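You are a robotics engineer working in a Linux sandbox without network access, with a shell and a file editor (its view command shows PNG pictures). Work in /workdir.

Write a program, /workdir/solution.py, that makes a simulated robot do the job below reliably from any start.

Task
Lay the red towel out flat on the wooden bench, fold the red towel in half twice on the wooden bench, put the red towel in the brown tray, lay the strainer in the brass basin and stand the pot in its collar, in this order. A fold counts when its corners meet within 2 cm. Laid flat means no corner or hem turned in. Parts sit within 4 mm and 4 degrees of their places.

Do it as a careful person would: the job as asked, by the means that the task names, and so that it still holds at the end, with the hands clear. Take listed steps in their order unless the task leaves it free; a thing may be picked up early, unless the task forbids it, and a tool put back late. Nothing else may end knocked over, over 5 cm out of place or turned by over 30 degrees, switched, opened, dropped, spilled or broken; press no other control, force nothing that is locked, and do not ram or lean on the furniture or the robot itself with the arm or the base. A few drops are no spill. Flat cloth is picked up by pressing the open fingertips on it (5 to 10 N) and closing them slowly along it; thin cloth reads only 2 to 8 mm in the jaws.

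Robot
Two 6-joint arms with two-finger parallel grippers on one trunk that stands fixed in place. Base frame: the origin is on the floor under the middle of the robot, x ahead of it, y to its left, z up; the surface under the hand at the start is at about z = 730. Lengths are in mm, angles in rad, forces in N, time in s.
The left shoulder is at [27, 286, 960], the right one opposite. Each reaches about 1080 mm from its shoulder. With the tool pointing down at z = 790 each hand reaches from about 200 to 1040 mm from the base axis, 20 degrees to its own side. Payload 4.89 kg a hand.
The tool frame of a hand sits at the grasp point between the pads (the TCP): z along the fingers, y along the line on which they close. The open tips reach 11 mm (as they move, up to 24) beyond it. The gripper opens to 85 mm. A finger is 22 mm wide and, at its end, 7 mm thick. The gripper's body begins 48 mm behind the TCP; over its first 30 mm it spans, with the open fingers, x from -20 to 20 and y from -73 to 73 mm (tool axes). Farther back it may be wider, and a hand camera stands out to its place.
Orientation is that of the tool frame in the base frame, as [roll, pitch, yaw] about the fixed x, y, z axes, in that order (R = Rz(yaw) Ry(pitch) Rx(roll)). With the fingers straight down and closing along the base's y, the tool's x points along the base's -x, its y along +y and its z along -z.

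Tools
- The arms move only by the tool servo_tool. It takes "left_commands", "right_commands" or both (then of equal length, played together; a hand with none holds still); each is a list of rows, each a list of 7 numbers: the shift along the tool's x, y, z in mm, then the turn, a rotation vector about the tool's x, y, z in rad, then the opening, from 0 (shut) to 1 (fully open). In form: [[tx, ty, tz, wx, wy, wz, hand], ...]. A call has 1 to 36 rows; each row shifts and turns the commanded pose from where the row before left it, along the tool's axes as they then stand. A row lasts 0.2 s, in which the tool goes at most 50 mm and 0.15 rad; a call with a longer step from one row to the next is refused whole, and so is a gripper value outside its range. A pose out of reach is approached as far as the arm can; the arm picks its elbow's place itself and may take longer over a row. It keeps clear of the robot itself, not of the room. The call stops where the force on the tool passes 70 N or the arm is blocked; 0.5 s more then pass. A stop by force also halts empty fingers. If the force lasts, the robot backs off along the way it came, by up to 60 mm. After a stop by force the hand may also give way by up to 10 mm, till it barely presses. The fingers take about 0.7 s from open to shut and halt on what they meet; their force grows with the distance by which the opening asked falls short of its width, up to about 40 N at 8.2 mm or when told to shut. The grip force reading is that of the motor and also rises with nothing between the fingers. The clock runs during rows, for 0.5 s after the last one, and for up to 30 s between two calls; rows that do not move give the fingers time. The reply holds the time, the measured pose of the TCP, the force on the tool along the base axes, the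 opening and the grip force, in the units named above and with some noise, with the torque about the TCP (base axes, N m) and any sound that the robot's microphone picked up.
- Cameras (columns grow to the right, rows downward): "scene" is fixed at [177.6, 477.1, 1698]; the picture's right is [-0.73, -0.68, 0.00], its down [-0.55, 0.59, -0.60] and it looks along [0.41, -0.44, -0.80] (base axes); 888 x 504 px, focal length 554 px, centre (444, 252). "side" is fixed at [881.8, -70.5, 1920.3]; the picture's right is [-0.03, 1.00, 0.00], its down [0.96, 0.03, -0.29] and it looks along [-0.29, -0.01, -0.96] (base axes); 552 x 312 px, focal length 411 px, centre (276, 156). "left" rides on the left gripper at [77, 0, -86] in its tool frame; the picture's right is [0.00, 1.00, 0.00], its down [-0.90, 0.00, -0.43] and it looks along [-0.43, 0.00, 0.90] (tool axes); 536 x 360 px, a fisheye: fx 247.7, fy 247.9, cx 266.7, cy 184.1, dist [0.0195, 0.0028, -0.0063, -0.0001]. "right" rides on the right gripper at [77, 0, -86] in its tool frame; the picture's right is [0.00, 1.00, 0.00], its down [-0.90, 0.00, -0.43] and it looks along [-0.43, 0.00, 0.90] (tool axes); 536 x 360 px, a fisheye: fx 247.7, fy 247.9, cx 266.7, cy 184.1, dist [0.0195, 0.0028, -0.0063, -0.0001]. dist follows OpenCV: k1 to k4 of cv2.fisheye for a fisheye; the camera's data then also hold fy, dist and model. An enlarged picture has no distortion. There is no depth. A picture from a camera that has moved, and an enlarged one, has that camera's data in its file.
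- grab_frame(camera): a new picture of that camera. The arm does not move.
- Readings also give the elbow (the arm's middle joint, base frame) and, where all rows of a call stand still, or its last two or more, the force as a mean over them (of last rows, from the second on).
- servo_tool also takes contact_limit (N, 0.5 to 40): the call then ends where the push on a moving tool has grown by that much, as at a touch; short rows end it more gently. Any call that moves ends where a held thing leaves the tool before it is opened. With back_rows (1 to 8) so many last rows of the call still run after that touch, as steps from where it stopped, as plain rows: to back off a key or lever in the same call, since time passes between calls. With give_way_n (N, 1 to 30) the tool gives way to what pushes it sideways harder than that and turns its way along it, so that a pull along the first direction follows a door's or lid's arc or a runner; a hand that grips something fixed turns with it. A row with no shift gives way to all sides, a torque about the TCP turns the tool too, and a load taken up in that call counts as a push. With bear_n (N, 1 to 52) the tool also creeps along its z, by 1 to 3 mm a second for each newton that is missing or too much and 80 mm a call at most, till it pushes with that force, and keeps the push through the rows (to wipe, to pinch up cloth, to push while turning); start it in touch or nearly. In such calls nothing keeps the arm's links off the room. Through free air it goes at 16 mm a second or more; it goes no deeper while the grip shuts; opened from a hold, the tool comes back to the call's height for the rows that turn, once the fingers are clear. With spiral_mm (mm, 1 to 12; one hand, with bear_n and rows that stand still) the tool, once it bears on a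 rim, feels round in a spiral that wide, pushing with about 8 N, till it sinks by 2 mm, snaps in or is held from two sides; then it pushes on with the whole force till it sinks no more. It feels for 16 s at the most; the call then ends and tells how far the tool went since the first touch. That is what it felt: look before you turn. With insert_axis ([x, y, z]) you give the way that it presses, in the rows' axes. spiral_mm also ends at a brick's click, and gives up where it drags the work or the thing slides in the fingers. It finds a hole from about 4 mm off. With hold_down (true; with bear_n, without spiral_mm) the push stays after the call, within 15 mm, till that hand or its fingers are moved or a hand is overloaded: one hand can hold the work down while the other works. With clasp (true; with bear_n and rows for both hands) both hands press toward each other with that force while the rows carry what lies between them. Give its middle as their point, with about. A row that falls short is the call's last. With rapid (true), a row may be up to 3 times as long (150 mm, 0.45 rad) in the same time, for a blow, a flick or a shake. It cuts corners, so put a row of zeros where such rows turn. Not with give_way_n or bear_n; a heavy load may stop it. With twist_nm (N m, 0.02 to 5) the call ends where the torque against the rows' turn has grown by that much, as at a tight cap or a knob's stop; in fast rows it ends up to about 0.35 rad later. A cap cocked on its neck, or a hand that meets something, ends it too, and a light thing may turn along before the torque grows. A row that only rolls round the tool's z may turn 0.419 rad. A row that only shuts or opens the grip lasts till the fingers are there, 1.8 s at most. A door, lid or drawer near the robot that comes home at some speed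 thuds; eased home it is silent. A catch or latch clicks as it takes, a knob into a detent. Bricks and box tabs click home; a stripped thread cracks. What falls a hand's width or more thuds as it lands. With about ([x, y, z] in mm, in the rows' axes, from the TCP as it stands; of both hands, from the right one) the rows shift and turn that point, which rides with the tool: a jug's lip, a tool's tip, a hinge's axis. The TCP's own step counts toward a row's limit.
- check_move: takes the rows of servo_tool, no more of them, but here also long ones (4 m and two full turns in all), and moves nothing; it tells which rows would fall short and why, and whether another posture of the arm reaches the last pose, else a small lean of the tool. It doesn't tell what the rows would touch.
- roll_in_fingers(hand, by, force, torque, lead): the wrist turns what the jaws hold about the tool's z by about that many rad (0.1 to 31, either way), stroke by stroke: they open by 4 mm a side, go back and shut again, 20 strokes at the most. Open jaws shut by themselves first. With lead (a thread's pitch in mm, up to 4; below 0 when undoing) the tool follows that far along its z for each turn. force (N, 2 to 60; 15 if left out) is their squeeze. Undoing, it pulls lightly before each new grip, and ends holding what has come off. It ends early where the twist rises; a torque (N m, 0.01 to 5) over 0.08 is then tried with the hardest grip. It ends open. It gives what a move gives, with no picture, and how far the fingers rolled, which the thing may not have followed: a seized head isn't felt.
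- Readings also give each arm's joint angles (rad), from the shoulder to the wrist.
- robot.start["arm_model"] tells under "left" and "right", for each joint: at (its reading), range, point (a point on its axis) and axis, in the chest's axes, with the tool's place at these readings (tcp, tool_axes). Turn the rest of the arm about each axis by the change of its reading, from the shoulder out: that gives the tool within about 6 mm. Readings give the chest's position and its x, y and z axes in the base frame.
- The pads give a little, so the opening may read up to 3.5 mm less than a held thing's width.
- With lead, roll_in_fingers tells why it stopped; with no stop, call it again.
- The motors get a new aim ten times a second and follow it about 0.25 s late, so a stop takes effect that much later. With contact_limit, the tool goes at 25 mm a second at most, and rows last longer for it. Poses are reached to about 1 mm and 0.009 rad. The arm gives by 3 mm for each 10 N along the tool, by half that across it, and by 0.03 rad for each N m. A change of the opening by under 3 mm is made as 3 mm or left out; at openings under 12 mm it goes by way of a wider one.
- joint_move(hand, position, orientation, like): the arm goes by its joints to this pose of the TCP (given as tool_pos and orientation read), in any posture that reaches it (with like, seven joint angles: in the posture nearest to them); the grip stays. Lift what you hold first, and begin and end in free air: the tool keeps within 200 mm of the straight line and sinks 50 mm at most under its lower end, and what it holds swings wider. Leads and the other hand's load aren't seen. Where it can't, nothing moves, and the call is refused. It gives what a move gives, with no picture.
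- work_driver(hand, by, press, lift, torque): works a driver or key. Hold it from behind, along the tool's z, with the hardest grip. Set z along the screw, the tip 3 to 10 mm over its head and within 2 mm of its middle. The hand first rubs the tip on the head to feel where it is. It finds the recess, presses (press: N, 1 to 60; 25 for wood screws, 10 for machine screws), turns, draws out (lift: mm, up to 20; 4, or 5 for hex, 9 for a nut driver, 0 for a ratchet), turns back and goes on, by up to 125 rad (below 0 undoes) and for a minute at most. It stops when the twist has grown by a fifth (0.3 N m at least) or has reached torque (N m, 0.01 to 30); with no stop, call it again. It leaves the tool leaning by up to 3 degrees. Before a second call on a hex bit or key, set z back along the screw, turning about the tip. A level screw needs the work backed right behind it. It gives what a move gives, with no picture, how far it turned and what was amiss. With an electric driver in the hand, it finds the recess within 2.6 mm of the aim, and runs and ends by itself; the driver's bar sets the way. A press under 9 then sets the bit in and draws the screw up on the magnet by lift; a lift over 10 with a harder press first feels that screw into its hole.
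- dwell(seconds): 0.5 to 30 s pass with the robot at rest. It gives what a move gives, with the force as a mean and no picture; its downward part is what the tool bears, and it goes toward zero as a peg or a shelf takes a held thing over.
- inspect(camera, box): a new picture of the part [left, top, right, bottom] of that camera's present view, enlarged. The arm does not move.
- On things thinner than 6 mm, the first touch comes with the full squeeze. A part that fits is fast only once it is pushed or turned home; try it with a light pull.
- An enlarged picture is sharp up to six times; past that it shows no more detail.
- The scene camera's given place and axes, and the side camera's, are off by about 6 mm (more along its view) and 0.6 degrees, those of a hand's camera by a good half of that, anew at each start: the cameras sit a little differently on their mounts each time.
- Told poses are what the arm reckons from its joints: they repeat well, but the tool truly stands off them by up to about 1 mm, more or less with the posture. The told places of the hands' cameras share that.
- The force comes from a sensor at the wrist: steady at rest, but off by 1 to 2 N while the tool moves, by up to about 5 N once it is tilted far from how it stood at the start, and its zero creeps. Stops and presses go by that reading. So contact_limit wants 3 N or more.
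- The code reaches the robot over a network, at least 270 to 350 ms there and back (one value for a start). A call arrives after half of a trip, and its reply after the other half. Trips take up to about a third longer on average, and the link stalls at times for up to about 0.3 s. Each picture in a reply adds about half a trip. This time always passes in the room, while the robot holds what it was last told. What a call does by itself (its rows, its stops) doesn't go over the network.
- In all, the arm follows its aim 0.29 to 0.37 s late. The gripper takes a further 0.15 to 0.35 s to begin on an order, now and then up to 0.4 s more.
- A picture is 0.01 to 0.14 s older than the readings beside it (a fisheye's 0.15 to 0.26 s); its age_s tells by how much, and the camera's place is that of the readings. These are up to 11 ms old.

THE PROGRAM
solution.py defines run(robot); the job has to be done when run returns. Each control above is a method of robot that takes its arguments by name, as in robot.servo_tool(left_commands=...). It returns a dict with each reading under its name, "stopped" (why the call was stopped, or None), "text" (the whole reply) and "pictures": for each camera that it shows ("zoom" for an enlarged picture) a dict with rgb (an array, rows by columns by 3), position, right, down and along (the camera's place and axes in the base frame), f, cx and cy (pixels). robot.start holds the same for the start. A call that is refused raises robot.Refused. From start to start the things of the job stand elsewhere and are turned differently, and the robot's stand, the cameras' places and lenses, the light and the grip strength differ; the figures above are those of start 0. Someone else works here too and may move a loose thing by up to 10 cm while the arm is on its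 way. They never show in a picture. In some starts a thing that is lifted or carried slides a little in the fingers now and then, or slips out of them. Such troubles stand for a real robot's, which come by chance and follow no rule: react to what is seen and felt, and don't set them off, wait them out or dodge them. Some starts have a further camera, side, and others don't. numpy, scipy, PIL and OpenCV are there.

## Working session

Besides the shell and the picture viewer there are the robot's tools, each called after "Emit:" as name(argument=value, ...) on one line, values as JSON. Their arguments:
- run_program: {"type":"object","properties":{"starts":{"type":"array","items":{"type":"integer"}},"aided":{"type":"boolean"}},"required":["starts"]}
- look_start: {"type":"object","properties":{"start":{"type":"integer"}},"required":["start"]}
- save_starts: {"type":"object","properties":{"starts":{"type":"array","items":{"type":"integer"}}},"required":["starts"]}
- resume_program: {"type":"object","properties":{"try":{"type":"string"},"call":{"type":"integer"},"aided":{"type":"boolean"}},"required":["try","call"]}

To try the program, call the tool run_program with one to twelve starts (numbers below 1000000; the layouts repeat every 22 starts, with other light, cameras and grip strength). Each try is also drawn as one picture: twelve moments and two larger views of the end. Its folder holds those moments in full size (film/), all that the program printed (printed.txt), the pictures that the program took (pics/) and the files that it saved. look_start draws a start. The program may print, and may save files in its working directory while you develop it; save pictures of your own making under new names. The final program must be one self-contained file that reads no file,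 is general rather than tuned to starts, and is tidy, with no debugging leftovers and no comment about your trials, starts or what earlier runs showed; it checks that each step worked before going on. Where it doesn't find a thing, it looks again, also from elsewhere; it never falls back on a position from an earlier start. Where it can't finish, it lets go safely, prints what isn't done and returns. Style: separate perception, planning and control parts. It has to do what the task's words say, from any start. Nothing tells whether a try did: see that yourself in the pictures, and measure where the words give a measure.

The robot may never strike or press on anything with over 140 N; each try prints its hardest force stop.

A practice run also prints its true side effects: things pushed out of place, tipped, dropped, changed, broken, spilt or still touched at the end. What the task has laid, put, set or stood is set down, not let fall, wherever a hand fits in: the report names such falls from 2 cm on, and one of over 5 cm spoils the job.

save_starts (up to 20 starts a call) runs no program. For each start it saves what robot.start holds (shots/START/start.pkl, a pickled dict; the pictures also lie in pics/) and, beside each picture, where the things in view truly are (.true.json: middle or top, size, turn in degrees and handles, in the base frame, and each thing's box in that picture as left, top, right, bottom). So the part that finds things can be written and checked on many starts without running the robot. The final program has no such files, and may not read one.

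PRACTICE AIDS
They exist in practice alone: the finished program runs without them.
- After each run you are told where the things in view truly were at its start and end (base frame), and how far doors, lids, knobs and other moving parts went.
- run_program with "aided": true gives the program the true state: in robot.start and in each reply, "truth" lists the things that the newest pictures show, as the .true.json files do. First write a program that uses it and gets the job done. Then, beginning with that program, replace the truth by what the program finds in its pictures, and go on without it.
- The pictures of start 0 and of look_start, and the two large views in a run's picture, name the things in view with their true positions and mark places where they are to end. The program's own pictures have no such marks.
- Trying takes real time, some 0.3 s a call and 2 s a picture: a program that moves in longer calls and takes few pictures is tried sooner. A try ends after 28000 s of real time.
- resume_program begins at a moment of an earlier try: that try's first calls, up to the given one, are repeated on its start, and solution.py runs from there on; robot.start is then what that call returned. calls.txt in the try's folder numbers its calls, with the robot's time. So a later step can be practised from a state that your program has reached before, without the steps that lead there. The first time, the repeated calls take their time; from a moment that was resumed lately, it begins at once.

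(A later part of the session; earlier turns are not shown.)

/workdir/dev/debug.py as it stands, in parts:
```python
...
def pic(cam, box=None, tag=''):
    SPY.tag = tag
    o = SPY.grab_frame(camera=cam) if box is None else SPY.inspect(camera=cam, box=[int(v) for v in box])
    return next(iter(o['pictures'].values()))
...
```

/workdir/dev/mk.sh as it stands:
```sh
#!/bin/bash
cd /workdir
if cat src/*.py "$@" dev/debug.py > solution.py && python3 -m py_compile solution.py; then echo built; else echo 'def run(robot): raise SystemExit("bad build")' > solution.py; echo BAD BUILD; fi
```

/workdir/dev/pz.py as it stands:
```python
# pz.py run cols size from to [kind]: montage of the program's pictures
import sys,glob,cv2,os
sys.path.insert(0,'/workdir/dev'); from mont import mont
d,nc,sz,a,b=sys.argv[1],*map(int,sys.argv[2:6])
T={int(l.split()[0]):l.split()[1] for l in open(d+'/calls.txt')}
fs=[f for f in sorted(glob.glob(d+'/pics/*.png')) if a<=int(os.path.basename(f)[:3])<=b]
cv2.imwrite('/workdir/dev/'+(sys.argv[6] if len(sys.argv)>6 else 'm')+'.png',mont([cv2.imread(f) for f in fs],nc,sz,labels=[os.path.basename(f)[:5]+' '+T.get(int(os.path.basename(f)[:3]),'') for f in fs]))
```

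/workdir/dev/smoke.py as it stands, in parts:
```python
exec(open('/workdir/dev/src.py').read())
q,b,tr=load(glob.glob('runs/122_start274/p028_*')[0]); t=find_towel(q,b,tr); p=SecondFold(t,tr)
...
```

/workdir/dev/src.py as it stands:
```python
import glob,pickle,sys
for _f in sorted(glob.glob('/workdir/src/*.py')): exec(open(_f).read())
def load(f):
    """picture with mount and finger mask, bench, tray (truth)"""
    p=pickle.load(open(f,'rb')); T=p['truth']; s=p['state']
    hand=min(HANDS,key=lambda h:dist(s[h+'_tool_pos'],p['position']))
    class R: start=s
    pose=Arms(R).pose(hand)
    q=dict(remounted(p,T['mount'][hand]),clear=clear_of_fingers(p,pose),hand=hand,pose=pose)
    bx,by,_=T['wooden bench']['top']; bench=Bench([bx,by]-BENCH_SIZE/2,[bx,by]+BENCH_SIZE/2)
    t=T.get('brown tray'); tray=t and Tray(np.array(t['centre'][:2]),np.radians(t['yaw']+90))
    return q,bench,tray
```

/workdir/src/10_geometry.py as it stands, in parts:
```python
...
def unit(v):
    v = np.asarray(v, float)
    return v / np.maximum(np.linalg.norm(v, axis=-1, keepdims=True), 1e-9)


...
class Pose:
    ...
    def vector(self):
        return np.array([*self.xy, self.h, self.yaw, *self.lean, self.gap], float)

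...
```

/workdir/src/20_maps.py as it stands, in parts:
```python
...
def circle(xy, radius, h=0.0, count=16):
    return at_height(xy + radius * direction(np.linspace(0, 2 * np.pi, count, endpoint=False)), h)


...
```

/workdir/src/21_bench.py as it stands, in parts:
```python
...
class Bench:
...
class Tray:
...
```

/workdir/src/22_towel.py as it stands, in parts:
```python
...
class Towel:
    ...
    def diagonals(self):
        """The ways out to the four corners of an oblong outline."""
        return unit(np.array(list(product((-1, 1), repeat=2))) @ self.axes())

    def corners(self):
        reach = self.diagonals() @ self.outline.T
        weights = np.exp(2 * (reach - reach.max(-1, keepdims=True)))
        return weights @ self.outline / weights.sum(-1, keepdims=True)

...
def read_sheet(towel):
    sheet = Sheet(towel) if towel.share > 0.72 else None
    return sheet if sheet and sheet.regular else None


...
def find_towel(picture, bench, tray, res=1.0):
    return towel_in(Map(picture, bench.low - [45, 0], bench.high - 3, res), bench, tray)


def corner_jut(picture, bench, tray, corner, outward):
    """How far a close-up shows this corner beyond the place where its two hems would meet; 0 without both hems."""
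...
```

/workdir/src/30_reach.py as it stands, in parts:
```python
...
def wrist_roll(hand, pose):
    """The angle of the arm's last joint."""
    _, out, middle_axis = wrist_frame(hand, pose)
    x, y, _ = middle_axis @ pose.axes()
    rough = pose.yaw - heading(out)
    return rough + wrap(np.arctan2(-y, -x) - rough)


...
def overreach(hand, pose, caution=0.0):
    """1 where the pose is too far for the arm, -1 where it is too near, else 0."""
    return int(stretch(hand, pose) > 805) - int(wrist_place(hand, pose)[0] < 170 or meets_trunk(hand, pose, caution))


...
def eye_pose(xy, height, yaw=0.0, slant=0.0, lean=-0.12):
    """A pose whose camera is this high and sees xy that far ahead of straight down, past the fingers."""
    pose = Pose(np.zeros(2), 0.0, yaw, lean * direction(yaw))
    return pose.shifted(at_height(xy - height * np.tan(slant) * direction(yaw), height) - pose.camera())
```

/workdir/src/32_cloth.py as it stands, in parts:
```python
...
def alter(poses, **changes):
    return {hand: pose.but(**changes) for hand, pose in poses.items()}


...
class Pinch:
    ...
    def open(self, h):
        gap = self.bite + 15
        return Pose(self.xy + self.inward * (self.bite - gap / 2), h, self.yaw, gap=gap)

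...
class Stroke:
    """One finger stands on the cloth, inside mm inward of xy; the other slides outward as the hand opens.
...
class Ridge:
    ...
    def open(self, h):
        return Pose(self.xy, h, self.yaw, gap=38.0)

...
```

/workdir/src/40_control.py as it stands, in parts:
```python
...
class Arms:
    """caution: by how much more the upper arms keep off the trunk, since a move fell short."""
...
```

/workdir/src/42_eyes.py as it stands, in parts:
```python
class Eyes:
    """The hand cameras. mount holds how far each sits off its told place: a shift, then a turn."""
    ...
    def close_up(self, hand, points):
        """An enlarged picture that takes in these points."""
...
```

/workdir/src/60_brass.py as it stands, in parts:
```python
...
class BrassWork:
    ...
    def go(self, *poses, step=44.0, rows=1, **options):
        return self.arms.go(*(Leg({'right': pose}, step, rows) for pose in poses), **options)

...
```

View /workdir/dev/m.png

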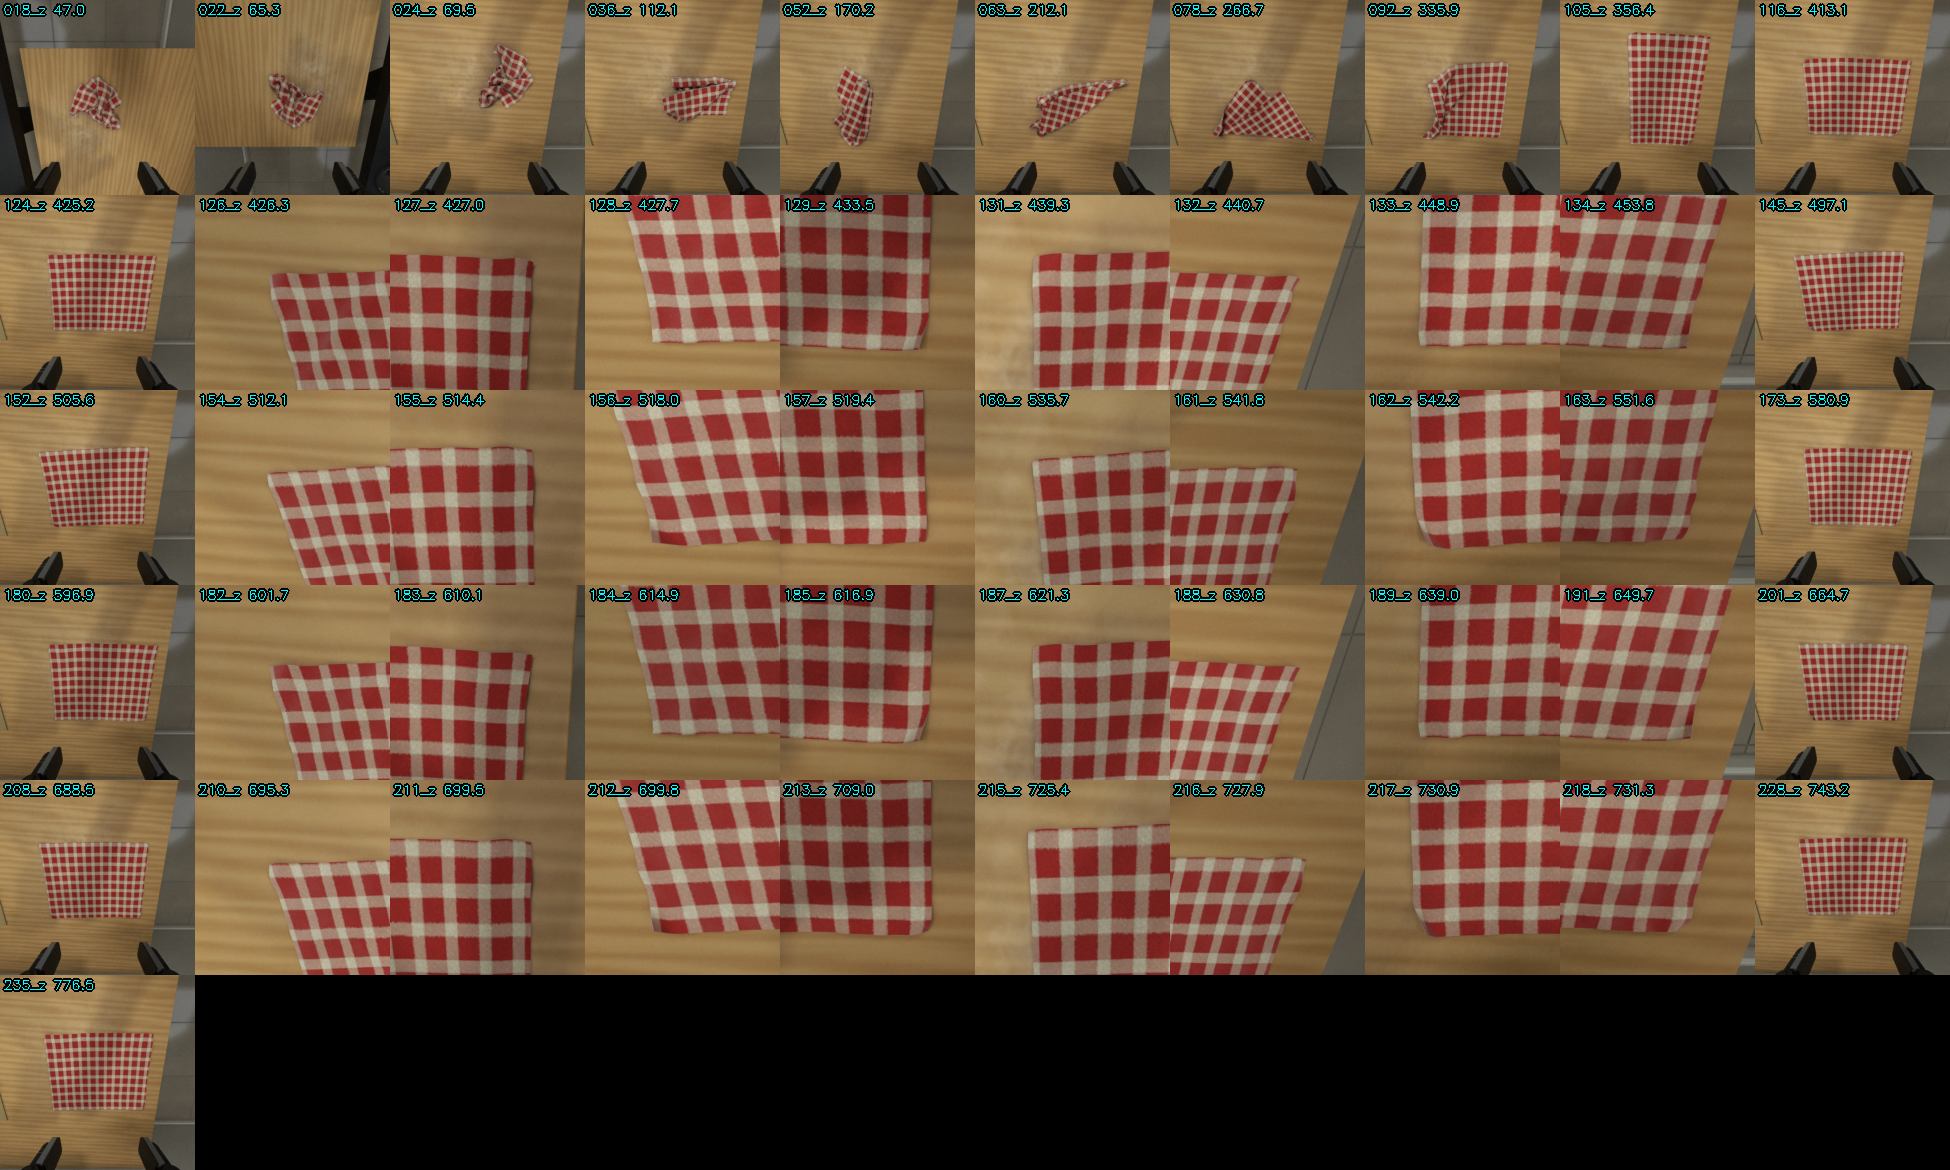

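View /workdir/dev/m2.png

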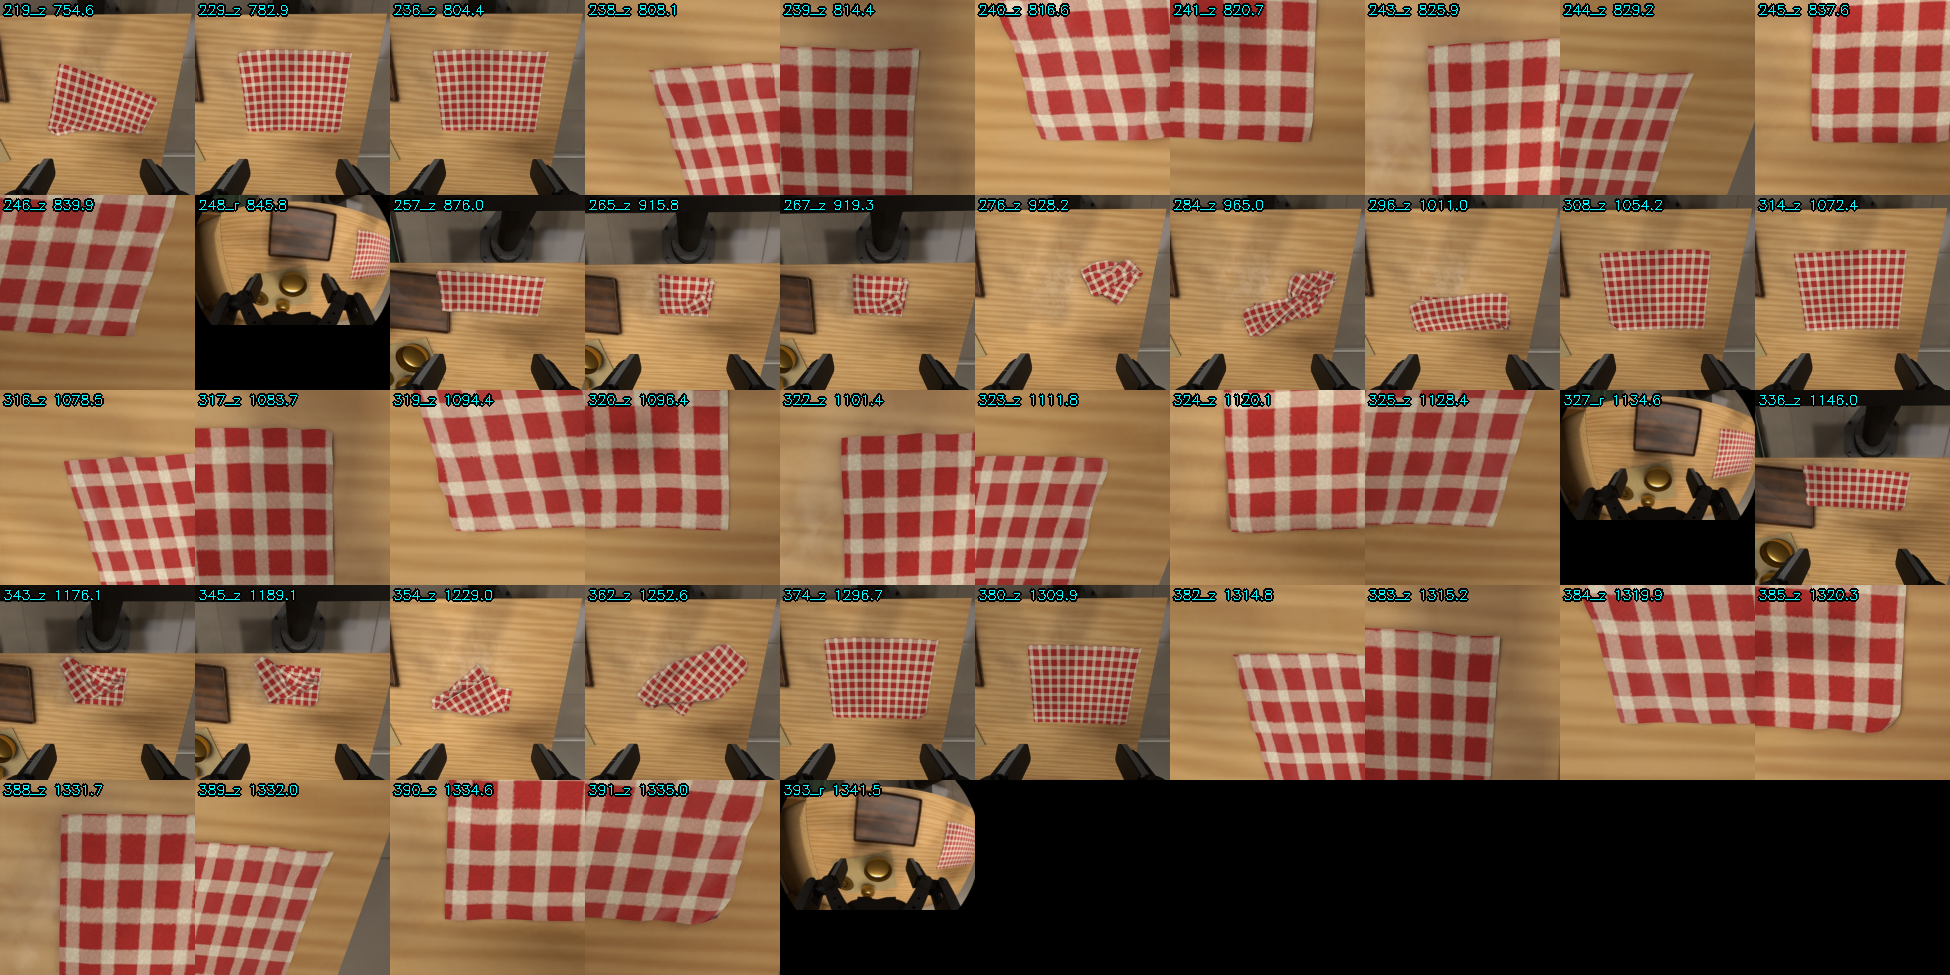

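```bash
cd /workdir; python3 dev/pz.py runs/129_start300 5 380 246 292; cat > dev/pk.py <<'E'
# pk.py out runs...: top-down views of all strip/packet pictures following a fold, with verdicts
exec(open('/workdir/dev/src.py').read())
import json,os
sys.path.insert(0,'/workdir/dev'); from mont import mont
def ld(f):
    p=json.load(open(f[:-4]+'.json')); p['rgb']=cv2.imread(f)[...,::-1].copy(); p['clear']=np.ones(p['rgb'].shape[:2],bool); return p
ims,labs=[],[]
for d in sys.argv[2:]:
    fs=sorted(glob.glob(d+'/pics/*.png'))
    for i,f in enumerate(fs):
        if 'right' in f and i>12 and all('zoom' in g for g in fs[i-8:i]):
            for g in fs[i+1:i+7]:
                p=ld(g)
                if 'zoom' not in g: continue
                if p['position'][0]>520: break
                im=cv2.imread(g); h,w=im.shape[:2]; ims.append(im[int(.27*h):int(.72*h),int(.2*w):int(.8*w)]); labs.append(d[-3:]+' '+os.path.basename(g)[:3])
ims=[cv2.resize(im,(195,146),interpolation=cv2.INTER_AREA) for im in ims]
for im,l in zip(ims,labs): cv2.putText(im,l,(2,12),0,.45,(255,255,0),1)
ims+= [np.zeros_like(ims[0])]*(-len(ims)%10)
cv2.imwrite('/workdir/dev/'+sys.argv[1]+'.png',np.vstack([np.hstack(ims[k:k+10]) for k in range(0,len(ims),10)]))
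E
python3 dev/pk.py m2 runs/129_start30[1-9] runs/129_start31?; sed -n 236,258p runs/129_start300/calls.txt | tr '\n' ';'
```

```text
236 778.5 s servo_tool;237 782.8 s servo_tool;238 783.2 s inspect;239 792.0 s servo_tool;240 800.0 s servo_tool;241 801.9 s dwell;242 807.5 s servo_tool;243 813.2 s servo_tool;244 813.6 s inspect;245 816.6 s servo_tool;246 816.9 s inspect;247 822.6 s servo_tool;248 824.8 s servo_tool;249 828.2 s servo_tool;250 833.3 s servo_tool;251 835.1 s dwell;252 837.1 s servo_tool;253 842.5 s servo_tool;254 842.9 s inspect;255 846.0 s servo_tool;256 846.4 s grab_frame;257 848.8 s servo_tool;258 849.2 s grab_frame;
```

View /workdir/dev/m.png

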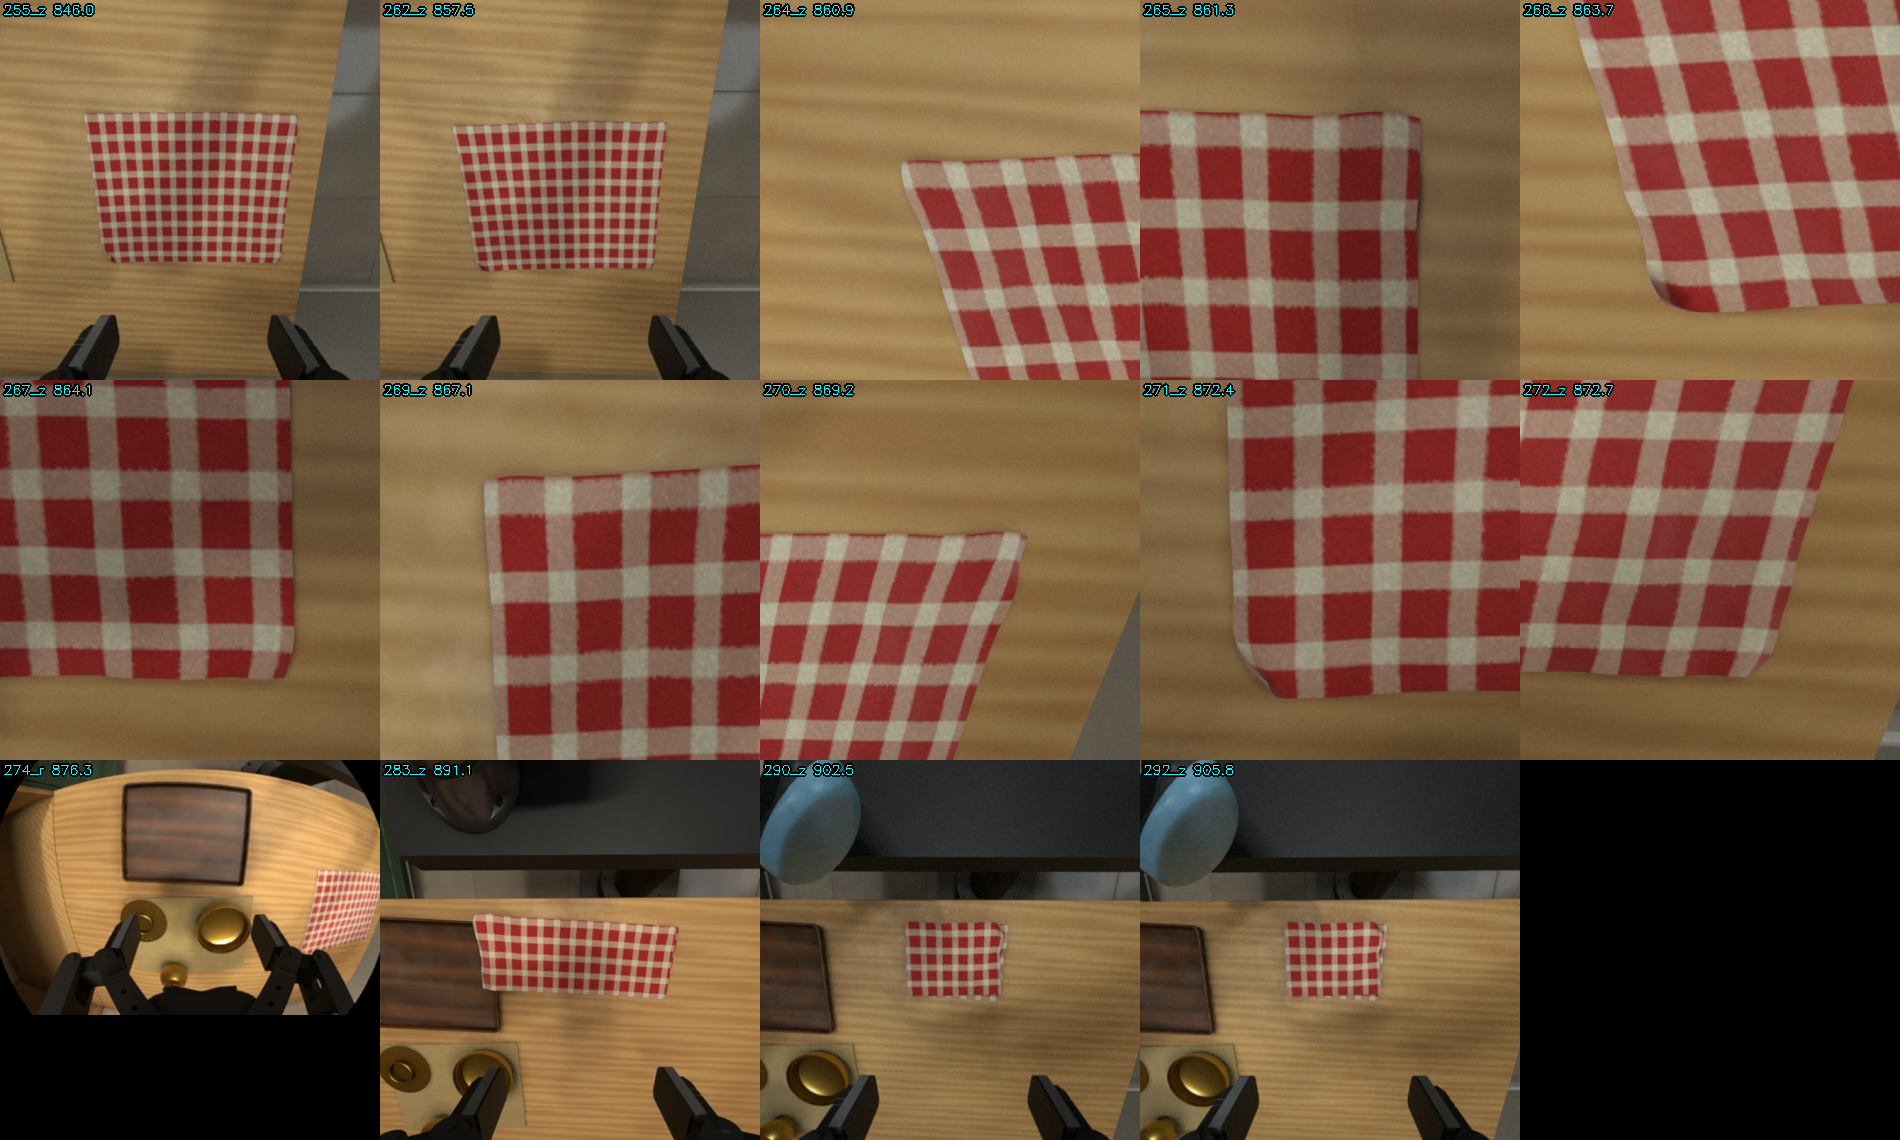

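View /workdir/dev/m2.png

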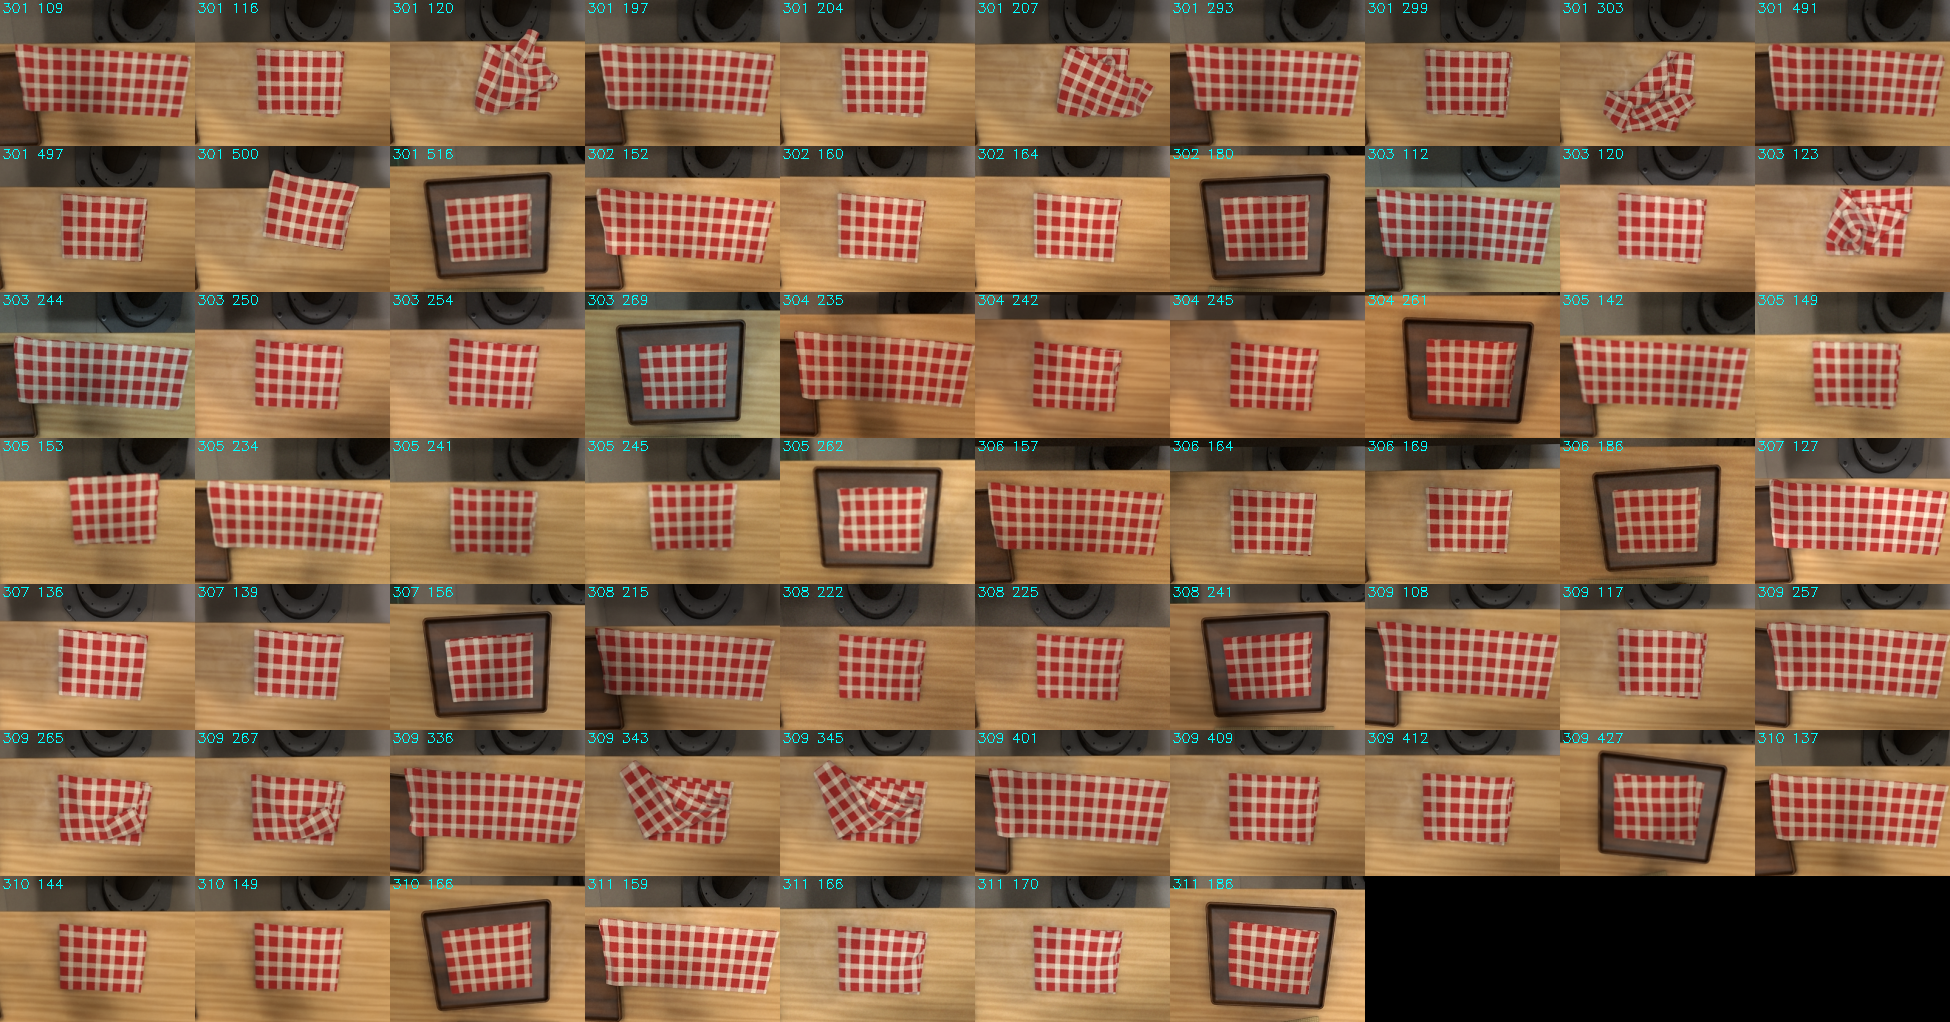

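```bash
cd /workdir; cat > dev/cj.py <<'E'
exec(open('/workdir/dev/src.py').read())
import json,os
def ld(f):
    p={k:np.array(v) if isinstance(v,list) else v for k,v in json.load(open(f[:-4]+'.json')).items()}; p['rgb']=cv2.imread(f)[...,::-1].copy(); p['clear']=np.ones(p['rgb'].shape[:2],bool); return p
ims=[]
tray=Tray(np.array([400.,-900]),0.)
bench=Bench(np.array([300.,-400]),np.array([900.,480]))
for d in sys.argv[2:]:
    fs=sorted(glob.glob(d+'/pics/*.png'))
    idx=[i for i,f in enumerate(fs) if 'right' in f and i>12 and all('zoom' in g for g in fs[i-9:i]) and all(ld(g)['f']>600 for g in fs[i-8:i]) and ld(fs[i-9])['f']<450 and ld(fs[i-9])['position'][1]>-150]
    for i in idx[-1:]:
        t=find_towel(ld(fs[i-9]),bench,tray); s=read_sheet(t)
        J=[[corner_jut(ld(fs[i-8+4*a+k]),bench,tray,c,o) for k,(c,o) in enumerate(zip(t.corners(),t.diagonals()))] for a in (0,1)]
        H=np.diff(J,axis=0)[0]/t.diagonals()[:,1]*420/360; D=-np.mean(J,0)
        print(d[-3:],fs[i-9][-12:],'worst %.1f'%s.worst,'h',H.round(1),'in',D.round(1))
        row=[cv2.resize(cv2.imread(g),(160,160),interpolation=cv2.INTER_AREA) for g in [fs[i-9],fs[i-4],fs[i-7],fs[i-2],fs[i-5]]]
        cv2.putText(row[0],d[-3:],(2,12),0,.45,(255,255,0),1)
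        for k in range(4): cv2.putText(row[k+1],'h%.0f in%.1f'%(H[k],D[k]),(2,156),0,.45,(255,255,0),1)
        ims.append(np.hstack(row))
ims+=[np.zeros_like(ims[0])]*(len(ims)%2)
cv2.imwrite('/workdir/dev/'+sys.argv[1]+'.png',np.vstack([np.hstack(ims[k:k+2]) for k in range(0,len(ims),2)]))
E
python3 dev/cj.py m runs/129_*; grep -h "corner_heights" runs/12[1278]_*/log.txt | python3 -c "
import sys,re,ast
import numpy as np
R=[]
for l in sys.stdin:
    g=re.findall(r'\[[^\[\]]*\]',l)
    if len(g)>=3:
        h,z,d=map(ast.literal_eval,g[:3]); R+=list(zip(h,d,z))
R=np.array(R); print(len(R))
for r in sorted(R.tolist(),key=lambda r:-r[1])[:50]: print(r,end=' ')
"; ls runs/129_start301/film; grep -n "" runs/129_start301/calls.txt | sed -n 88,112p | tr '\n' ';'; grep -h -A4 "is_folded (2, .*True" runs/12[1-7]_*/log.txt | grep -A2 "== stroke" | grep " t=" | cut -c1-160 | head -30
```

```text
300 262_zoom.png worst 0.0 h [ 1.1  0.4 13.2  0.7] in [0.2 3.  6.5 1. ]
301 470_zoom.png worst 14.3 h [-8.1  0.2 -2.   5.9] in [ 3.6  1.7 -2.3 11.7]
302 129_zoom.png worst 0.0 h [ 0.6  1.2  1.8 -0.8] in [ 3.   0.1 -1.3  1.1]
303 222_zoom.png worst 0.0 h [1.  3.3 6.8 0.1] in [ 4.2 -1.5 -1.6  0.7]
304 214_zoom.png worst 0.0 h [ 4.1  5.8 -3.4  0.6] in [ 0.9 -0.9  1.8  1. ]
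305 213_zoom.png worst 0.0 h [0.5 0.  0.4 7.2] in [ 3.6  4.   2.4 -2. ]
306 135_zoom.png worst 0.0 h [ 0.5  0.4 -0.5  5.8] in [ 1.8  2.3  2.  -0. ]
307 104_zoom.png worst 0.0 h [ 2.8 -0.9  7.7  6.1] in [ 3.7  1.5 -3.1 -0.4]
308 193_zoom.png worst 0.0 h [0.9 0.8 0.7 2.2] in [ 3.9  1.  -0.5  5.2]
309 380_zoom.png worst 0.0 h [ 0.8  5.2 -0.9  5.2] in [ 3.2 -0.4 -0.6  7. ]
310 114_zoom.png worst 0.0 h [0.2 1.5 2.  6.6] in [ 3.2  0.1  0.2 -0.9]
311 136_zoom.png worst 0.0 h [-2.8  1.1  2.4  1.6] in [ 4.9 -0.8 -2.3  0.5]
372
[-6.3, 19.1, 1.0] [-0.7, 17.8, 3.0] [5.7, 13.1, 6.0] [3.9, 11.3, 1.0] [3.4, 9.9, 1.0] [5.1, 9.9, 1.0] [7.3, 9.8, 7.0] [4.7, 8.5, 6.0] [3.6, 8.2, 10.0] [3.3, 7.6, 1.0] [3.8, 7.0, 2.0] [1.1, 7.0, 1.0] [14.6, 6.9, 18.0] [13.4, 6.3, 17.0] [14.2, 6.1, 17.0] [-0.5, 6.0, 1.0] [0.4, 5.9, 1.0] [0.9, 5.7, 1.0] [13.3, 5.5, 17.0] [0.5, 5.4, 1.0] [0.7, 5.3, 1.0] [1.2, 5.2, 5.0] [9.2, 5.2, 16.0] [0.3, 5.0, 1.0] [-1.4, 4.9, 1.0] [-1.5, 4.7, 1.0] [-0.1, 4.7, 1.0] [3.2, 4.5, 1.0] [-2.7, 4.4, 1.0] [-1.2, 4.4, 1.0] [3.9, 4.3, 7.0] [2.4, 4.3, 8.0] [0.2, 4.3, 1.0] [5.7, 4.2, 11.0] [-0.1, 4.2, 1.0] [-0.9, 4.1, 2.0] [0.7, 4.1, 1.0] [-1.7, 4.1, 1.0] [0.7, 4.1, 2.0] [-0.1, 4.1, 1.0] [0.5, 4.0, 1.0] [12.2, 3.9, 17.0] [2.5, 3.9, 1.0] [0.9, 3.9, 1.0] [3.1, 3.9, 5.0] [0.2, 3.9, 1.0] [-0.1, 3.9, 1.0] [2.1, 3.8, 1.0] [0.8, 3.8, 2.0] [4.6, 3.7, 7.0] 00_0s.png
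01_40s.png
02_101s.png
03_155s.png
04_265s.png
05_387s.png
06_610s.png
07_866s.png
08_1074s.png
09_1271s.png
10_1587s.png
11_1851s.png
88:88 306.4 s servo_tool;89:89 309.9 s servo_tool;90:90 310.4 s inspect;91:91 314.0 s servo_tool;92:92 316.2 s servo_tool;93:93 319.6 s servo_tool;94:94 327.8 s servo_tool;95:95 329.8 s servo_tool;96:96 331.8 s servo_tool;97:97 335.0 s servo_tool;98:98 335.5 s inspect;99:99 341.2 s servo_tool;100:100 343.4 s servo_tool;101:101 347.6 s servo_tool;102:102 349.0 s servo_tool;103:103 354.1 s servo_tool;104:104 357.9 s servo_tool;105:105 366.2 s servo_tool;106:106 369.0 s servo_tool;107:107 371.0 s servo_tool;108:108 374.7 s servo_tool;109:109 375.1 s inspect;110:110 380.9 s servo_tool;111:111 383.1 s servo_tool;112:112 387.5 s servo_tool;  [1160] t=441.7 l [348.3, 104.3, 60.8] F[0.0, -0.5, -0.4] g76.5 r [589.3, -532.6, 290.4] F[-0.3, -0.3, -0.1] g85.2 
  [1163] t=444.5 l [469.3, 9.9, 404.9] F[-0.6, -0.3, -1.1] g84.4 r [589.8, -531.9, 290.4] F[-0.4, 0.0, -0.3] g85.2 
  [1155] t=462.4 l [323.6, -15.9, 59.5] F[1.0, -0.5, -0.2] g76.4 r [547.9, -683.1, 290.8] F[0.4, 0.3, 0.7] g85.2 
  [1159] t=465.2 l [443.5, -111.6, 405.4] F[0.0, -0.3, 0.0] g83.2 r [547.1, -683.3, 290.6] F[0.3, 0.5, 0.8] g85.2 
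  [1406] t=560.2 l [463.5, 237.6, 60.3] F[-0.2, -0.1, -1.5] g76.3 r [700.5, -427.9, 290.6] F[-0.2, 0.2, 0.7] g84.7 
  [1408] t=563.1 l [579.4, 141.9, 406.3] F[0.2, -0.4, -1.2] g84.7 r [700.4, -428.0, 290.9] F[0.1, 0.3, 0.6] g84.7 
  [759] t=287.1 l [322.5, 5.6, 60.3] F[0.4, 0.2, -0.3] g75.9 r [544.6, -678.9, 290.6] F[0.1, -0.5, -0.1] g85.1 
  [763] t=289.9 l [445.5, -94.9, 405.2] F[0.5, 0.3, -0.3] g84.2 r [545.0, -679.8, 290.6] F[0.5, 0.4, 0.1] g85.1 
  [750] t=282.3 l [373.5, -4.4, 59.7] F[0.1, -0.4, -0.2] g76.3 r [599.3, -681.5, 290.3] F[0.4, -0.1, 1.0] g85.2 
  [754] t=285.1 l [484.3, -108.0, 406.5] F[-0.3, 0.4, 0.1] g83.1 r [599.6, -679.6, 291.4] F[-0.2, 0.5, 0.3] g85.2 
  [1063] t=471.1 l [370.2, -14.3, 60.4] F[0.3, -0.2, -1.1] g76.9 r [597.0, -721.1, 290.2] F[-0.8, -0.4, -0.1] g84.8 
  [1068] t=474.6 l [485.7, -105.9, 405.5] F[0.4, -1.1, -0.8] g85.1 r [596.9, -721.1, 291.1] F[-0.6, 0.0, -0.1] g84.8 
  [728] t=313.1 l [280.0, -59.1, 17.6] F[1.8, -0.8, 6.9] g77.7 r [495.5, -730.1, 290.2] F[-0.3, -0.5, 0.4] g85.1 
  [733] t=315.6 l [278.7, -59.2, 59.6] F[-0.2, 0.6, 0.0] g76.3 r [495.4, -729.8, 290.4] F[-0.1, -0.2, 0.0] g85.1 
  [1170] t=537.3 l [302.9, 8.0, 60.7] F[-1.3, 0.0, -0.2] g76.5 r [548.3, -679.7, 290.6] F[-0.7, 0.5, -0.2] g85.2 
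  [1172] t=540.1 l [422.5, -90.2, 404.7] F[-0.6, -0.5, 0.5] g83.2 r [547.3, -679.9, 290.3] F[-0.1, 0.0, -0.2] g85.2 
  [1309] t=617.3 l [323.5, 68.6, 60.4] F[0.0, 0.5, -0.3] g76.8 r [539.6, -581.5, 290.7] F[0.4, 0.0, 0.1] g84.8 
  [1311] t=620.8 l [437.7, -29.1, 406.1] F[-0.4, 0.6, -0.4] g85.2 r [539.3, -579.4, 290.8] F[0.9, 0.1, 0.0] g84.8 
  [1483] t=635.3 l [284.5, -5.5, 59.7] F[0.5, -0.2, 0.0] g76.0 r [499.9, -680.8, 290.1] F[-0.1, -0.1, 0.0] g85.3 
  [1486] t=638.0 l [404.2, -110.1, 405.5] F[0.7, 0.2, -0.3] g83.2 r [499.8, -680.5, 291.4] F[-1.1, -0.3, 0.4] g85.3 
  [1079] t=487.1 l [344.6, 51.3, 60.4] F[-0.8, 0.9, -1.1] g76.2 r [594.9, -625.7, 290.4] F[0.1, 0.4, -0.2] g85.3 
  [1083] t=489.9 l [469.0, -36.1, 404.4] F[-0.8, 0.0, -1.5] g85.3 r [594.2, -624.5, 290.5] F[0.1, -0.3, -0.3] g85.3 
  [1356] t=603.4 l [380.0, 50.1, 60.0] F[0.5, 0.8, -0.2] g76.4 r [599.2, -680.2, 290.8] F[-0.4, 0.5, 0.1] g85.1 
  [1360] t=606.9 l [496.3, -45.9, 405.8] F[0.6, 0.5, 0.1] g85.1 r [599.1, -680.1, 290.9] F[-1.3, 0.5, -0.2] g85.1 
  [993] t=412.1 l [309.9, 58.0, 60.2] F[-0.7, 0.3, 0.8] g76.3 r [549.0, -579.7, 291.6] F[0.0, -0.4, -0.1] g85.3 
  [995] t=415.5 l [427.5, -37.6, 405.3] F[-0.5, 0.4, 0.2] g85.3 r [549.0, -579.5, 290.7] F[0.0, -0.5, 0.0] g85.3 
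  [2647] t=1631.2 l [309.3, 55.1, 59.9] F[-0.7, 0.5, -0.3] g76.3 r [548.0, -577.4, 290.9] F[0.4, 0.4, -0.2] g85.3 
  [2649] t=1633.9 l [427.1, -40.2, 405.9] F[-0.9, 0.4, -0.7] g83.5 r [547.9, -577.4, 290.7] F[0.7, 0.2, -0.5] g85.3 
  [1627] t=760.6 l [304.8, 3.3, 60.1] F[-0.4, 0.6, -0.4] g76.4 r [545.0, -732.0, 290.7] F[0.4, 0.0, 0.3] g85.3 
  [1630] t=763.5 l [425.9, -90.9, 405.7] F[-0.4, 1.0, -0.2] g84.5 r [544.2, -732.1, 290.7] F[0.7, -0.6, 0.4] g85.3 
```

View /workdir/dev/m.png

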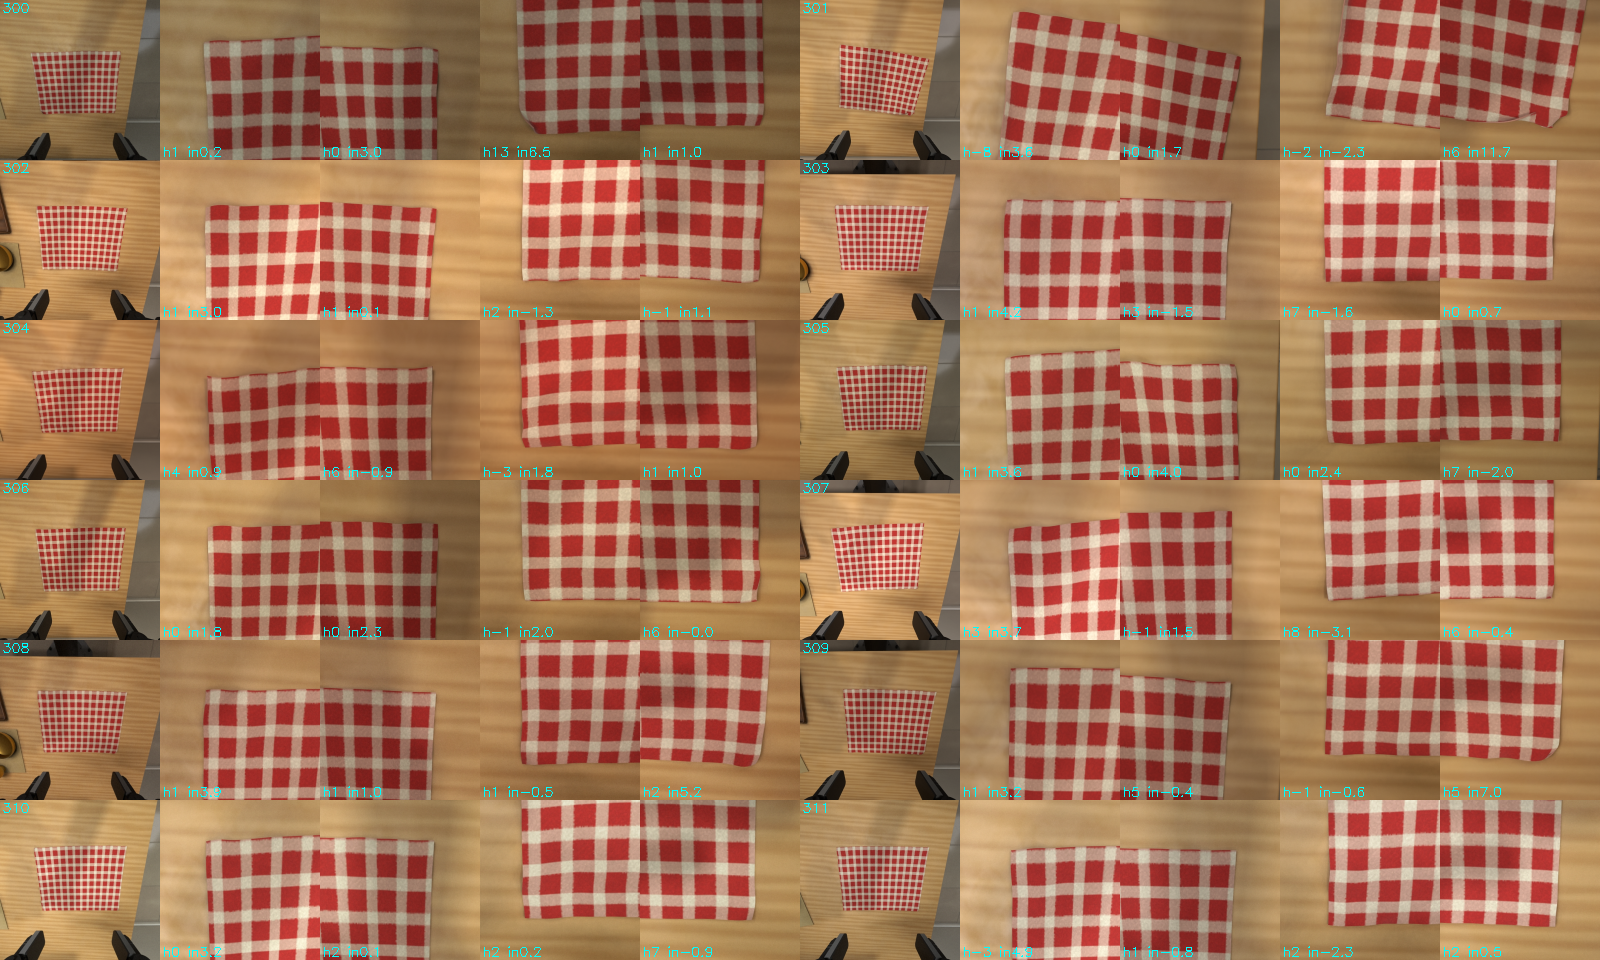

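```bash
cd /workdir; sed -n 72,92p runs/129_start301/calls.txt | tr '\n' ';'; cat > dev/e83.py <<'E'
def _run(robot):
    arms = Arms(robot); eyes = Eyes(robot, arms)
    pic('left', None, 'a'); K = corners(); out = unit([-1, 1]); xy = K[np.argmax(K[:, :2] @ out), :2]
    legs = Stroke(xy, out, 58, rise=0.025).legs('left')
    arms.go({'right': eye_pose(xy + [0, -20], 220, 2.0, 0.9, 0.5), **alter(legs[0].goals, h=100)}, *legs[:3])
    def show(n): SPY.tag = n; eyes.close_up('right', circle(xy, 130)); pic('left', None, n)
    show('down'); arms.go(*legs[3:8]); show('half'); arms.go(*legs[8:-1]); show('out'); arms.go(legs[-1]); show('up')
    arms.go(alter(legs[-1].goals, h=130)); show('high')
E
dev/mk.sh dev/e83.py; python3 - <<'E'
exec(open('/workdir/dev/src.py').read())
xy=np.array([300.,30])
for yaw in (1.2,1.6,2.0):
    p=eye_pose(xy+[0,-20],220,yaw,.9,.5); print(p.vector().round(1),overreach('right',p),wrist_roll('right',p))
E
```

```text
72 230.2 s servo_tool;73 230.5 s grab_frame;74 238.2 s servo_tool;75 240.4 s servo_tool;76 251.6 s servo_tool;77 259.9 s servo_tool;78 263.3 s servo_tool;79 265.4 s servo_tool;80 269.8 s servo_tool;81 270.1 s inspect;82 279.1 s servo_tool;83 287.0 s servo_tool;84 288.8 s dwell;85 293.5 s servo_tool;86 298.3 s servo_tool;87 298.6 s inspect;88 306.4 s servo_tool;89 309.9 s servo_tool;90 310.4 s inspect;91 314.0 s servo_tool;92 316.2 s servo_tool;built
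[ 2.408e+02 -1.422e+02  1.720e+02  1.200e+00  2.000e-01  5.000e-01
  8.500e+01] -1 0.9366878197797052
[ 304.8 -153.2  172.     1.6   -0.     0.5   85. ] -1 1.5512200627405859
[ 3.679e+02 -1.384e+02  1.720e+02  2.000e+00 -2.000e-01  5.000e-01
  8.500e+01] 0 1.9399219548516564
```

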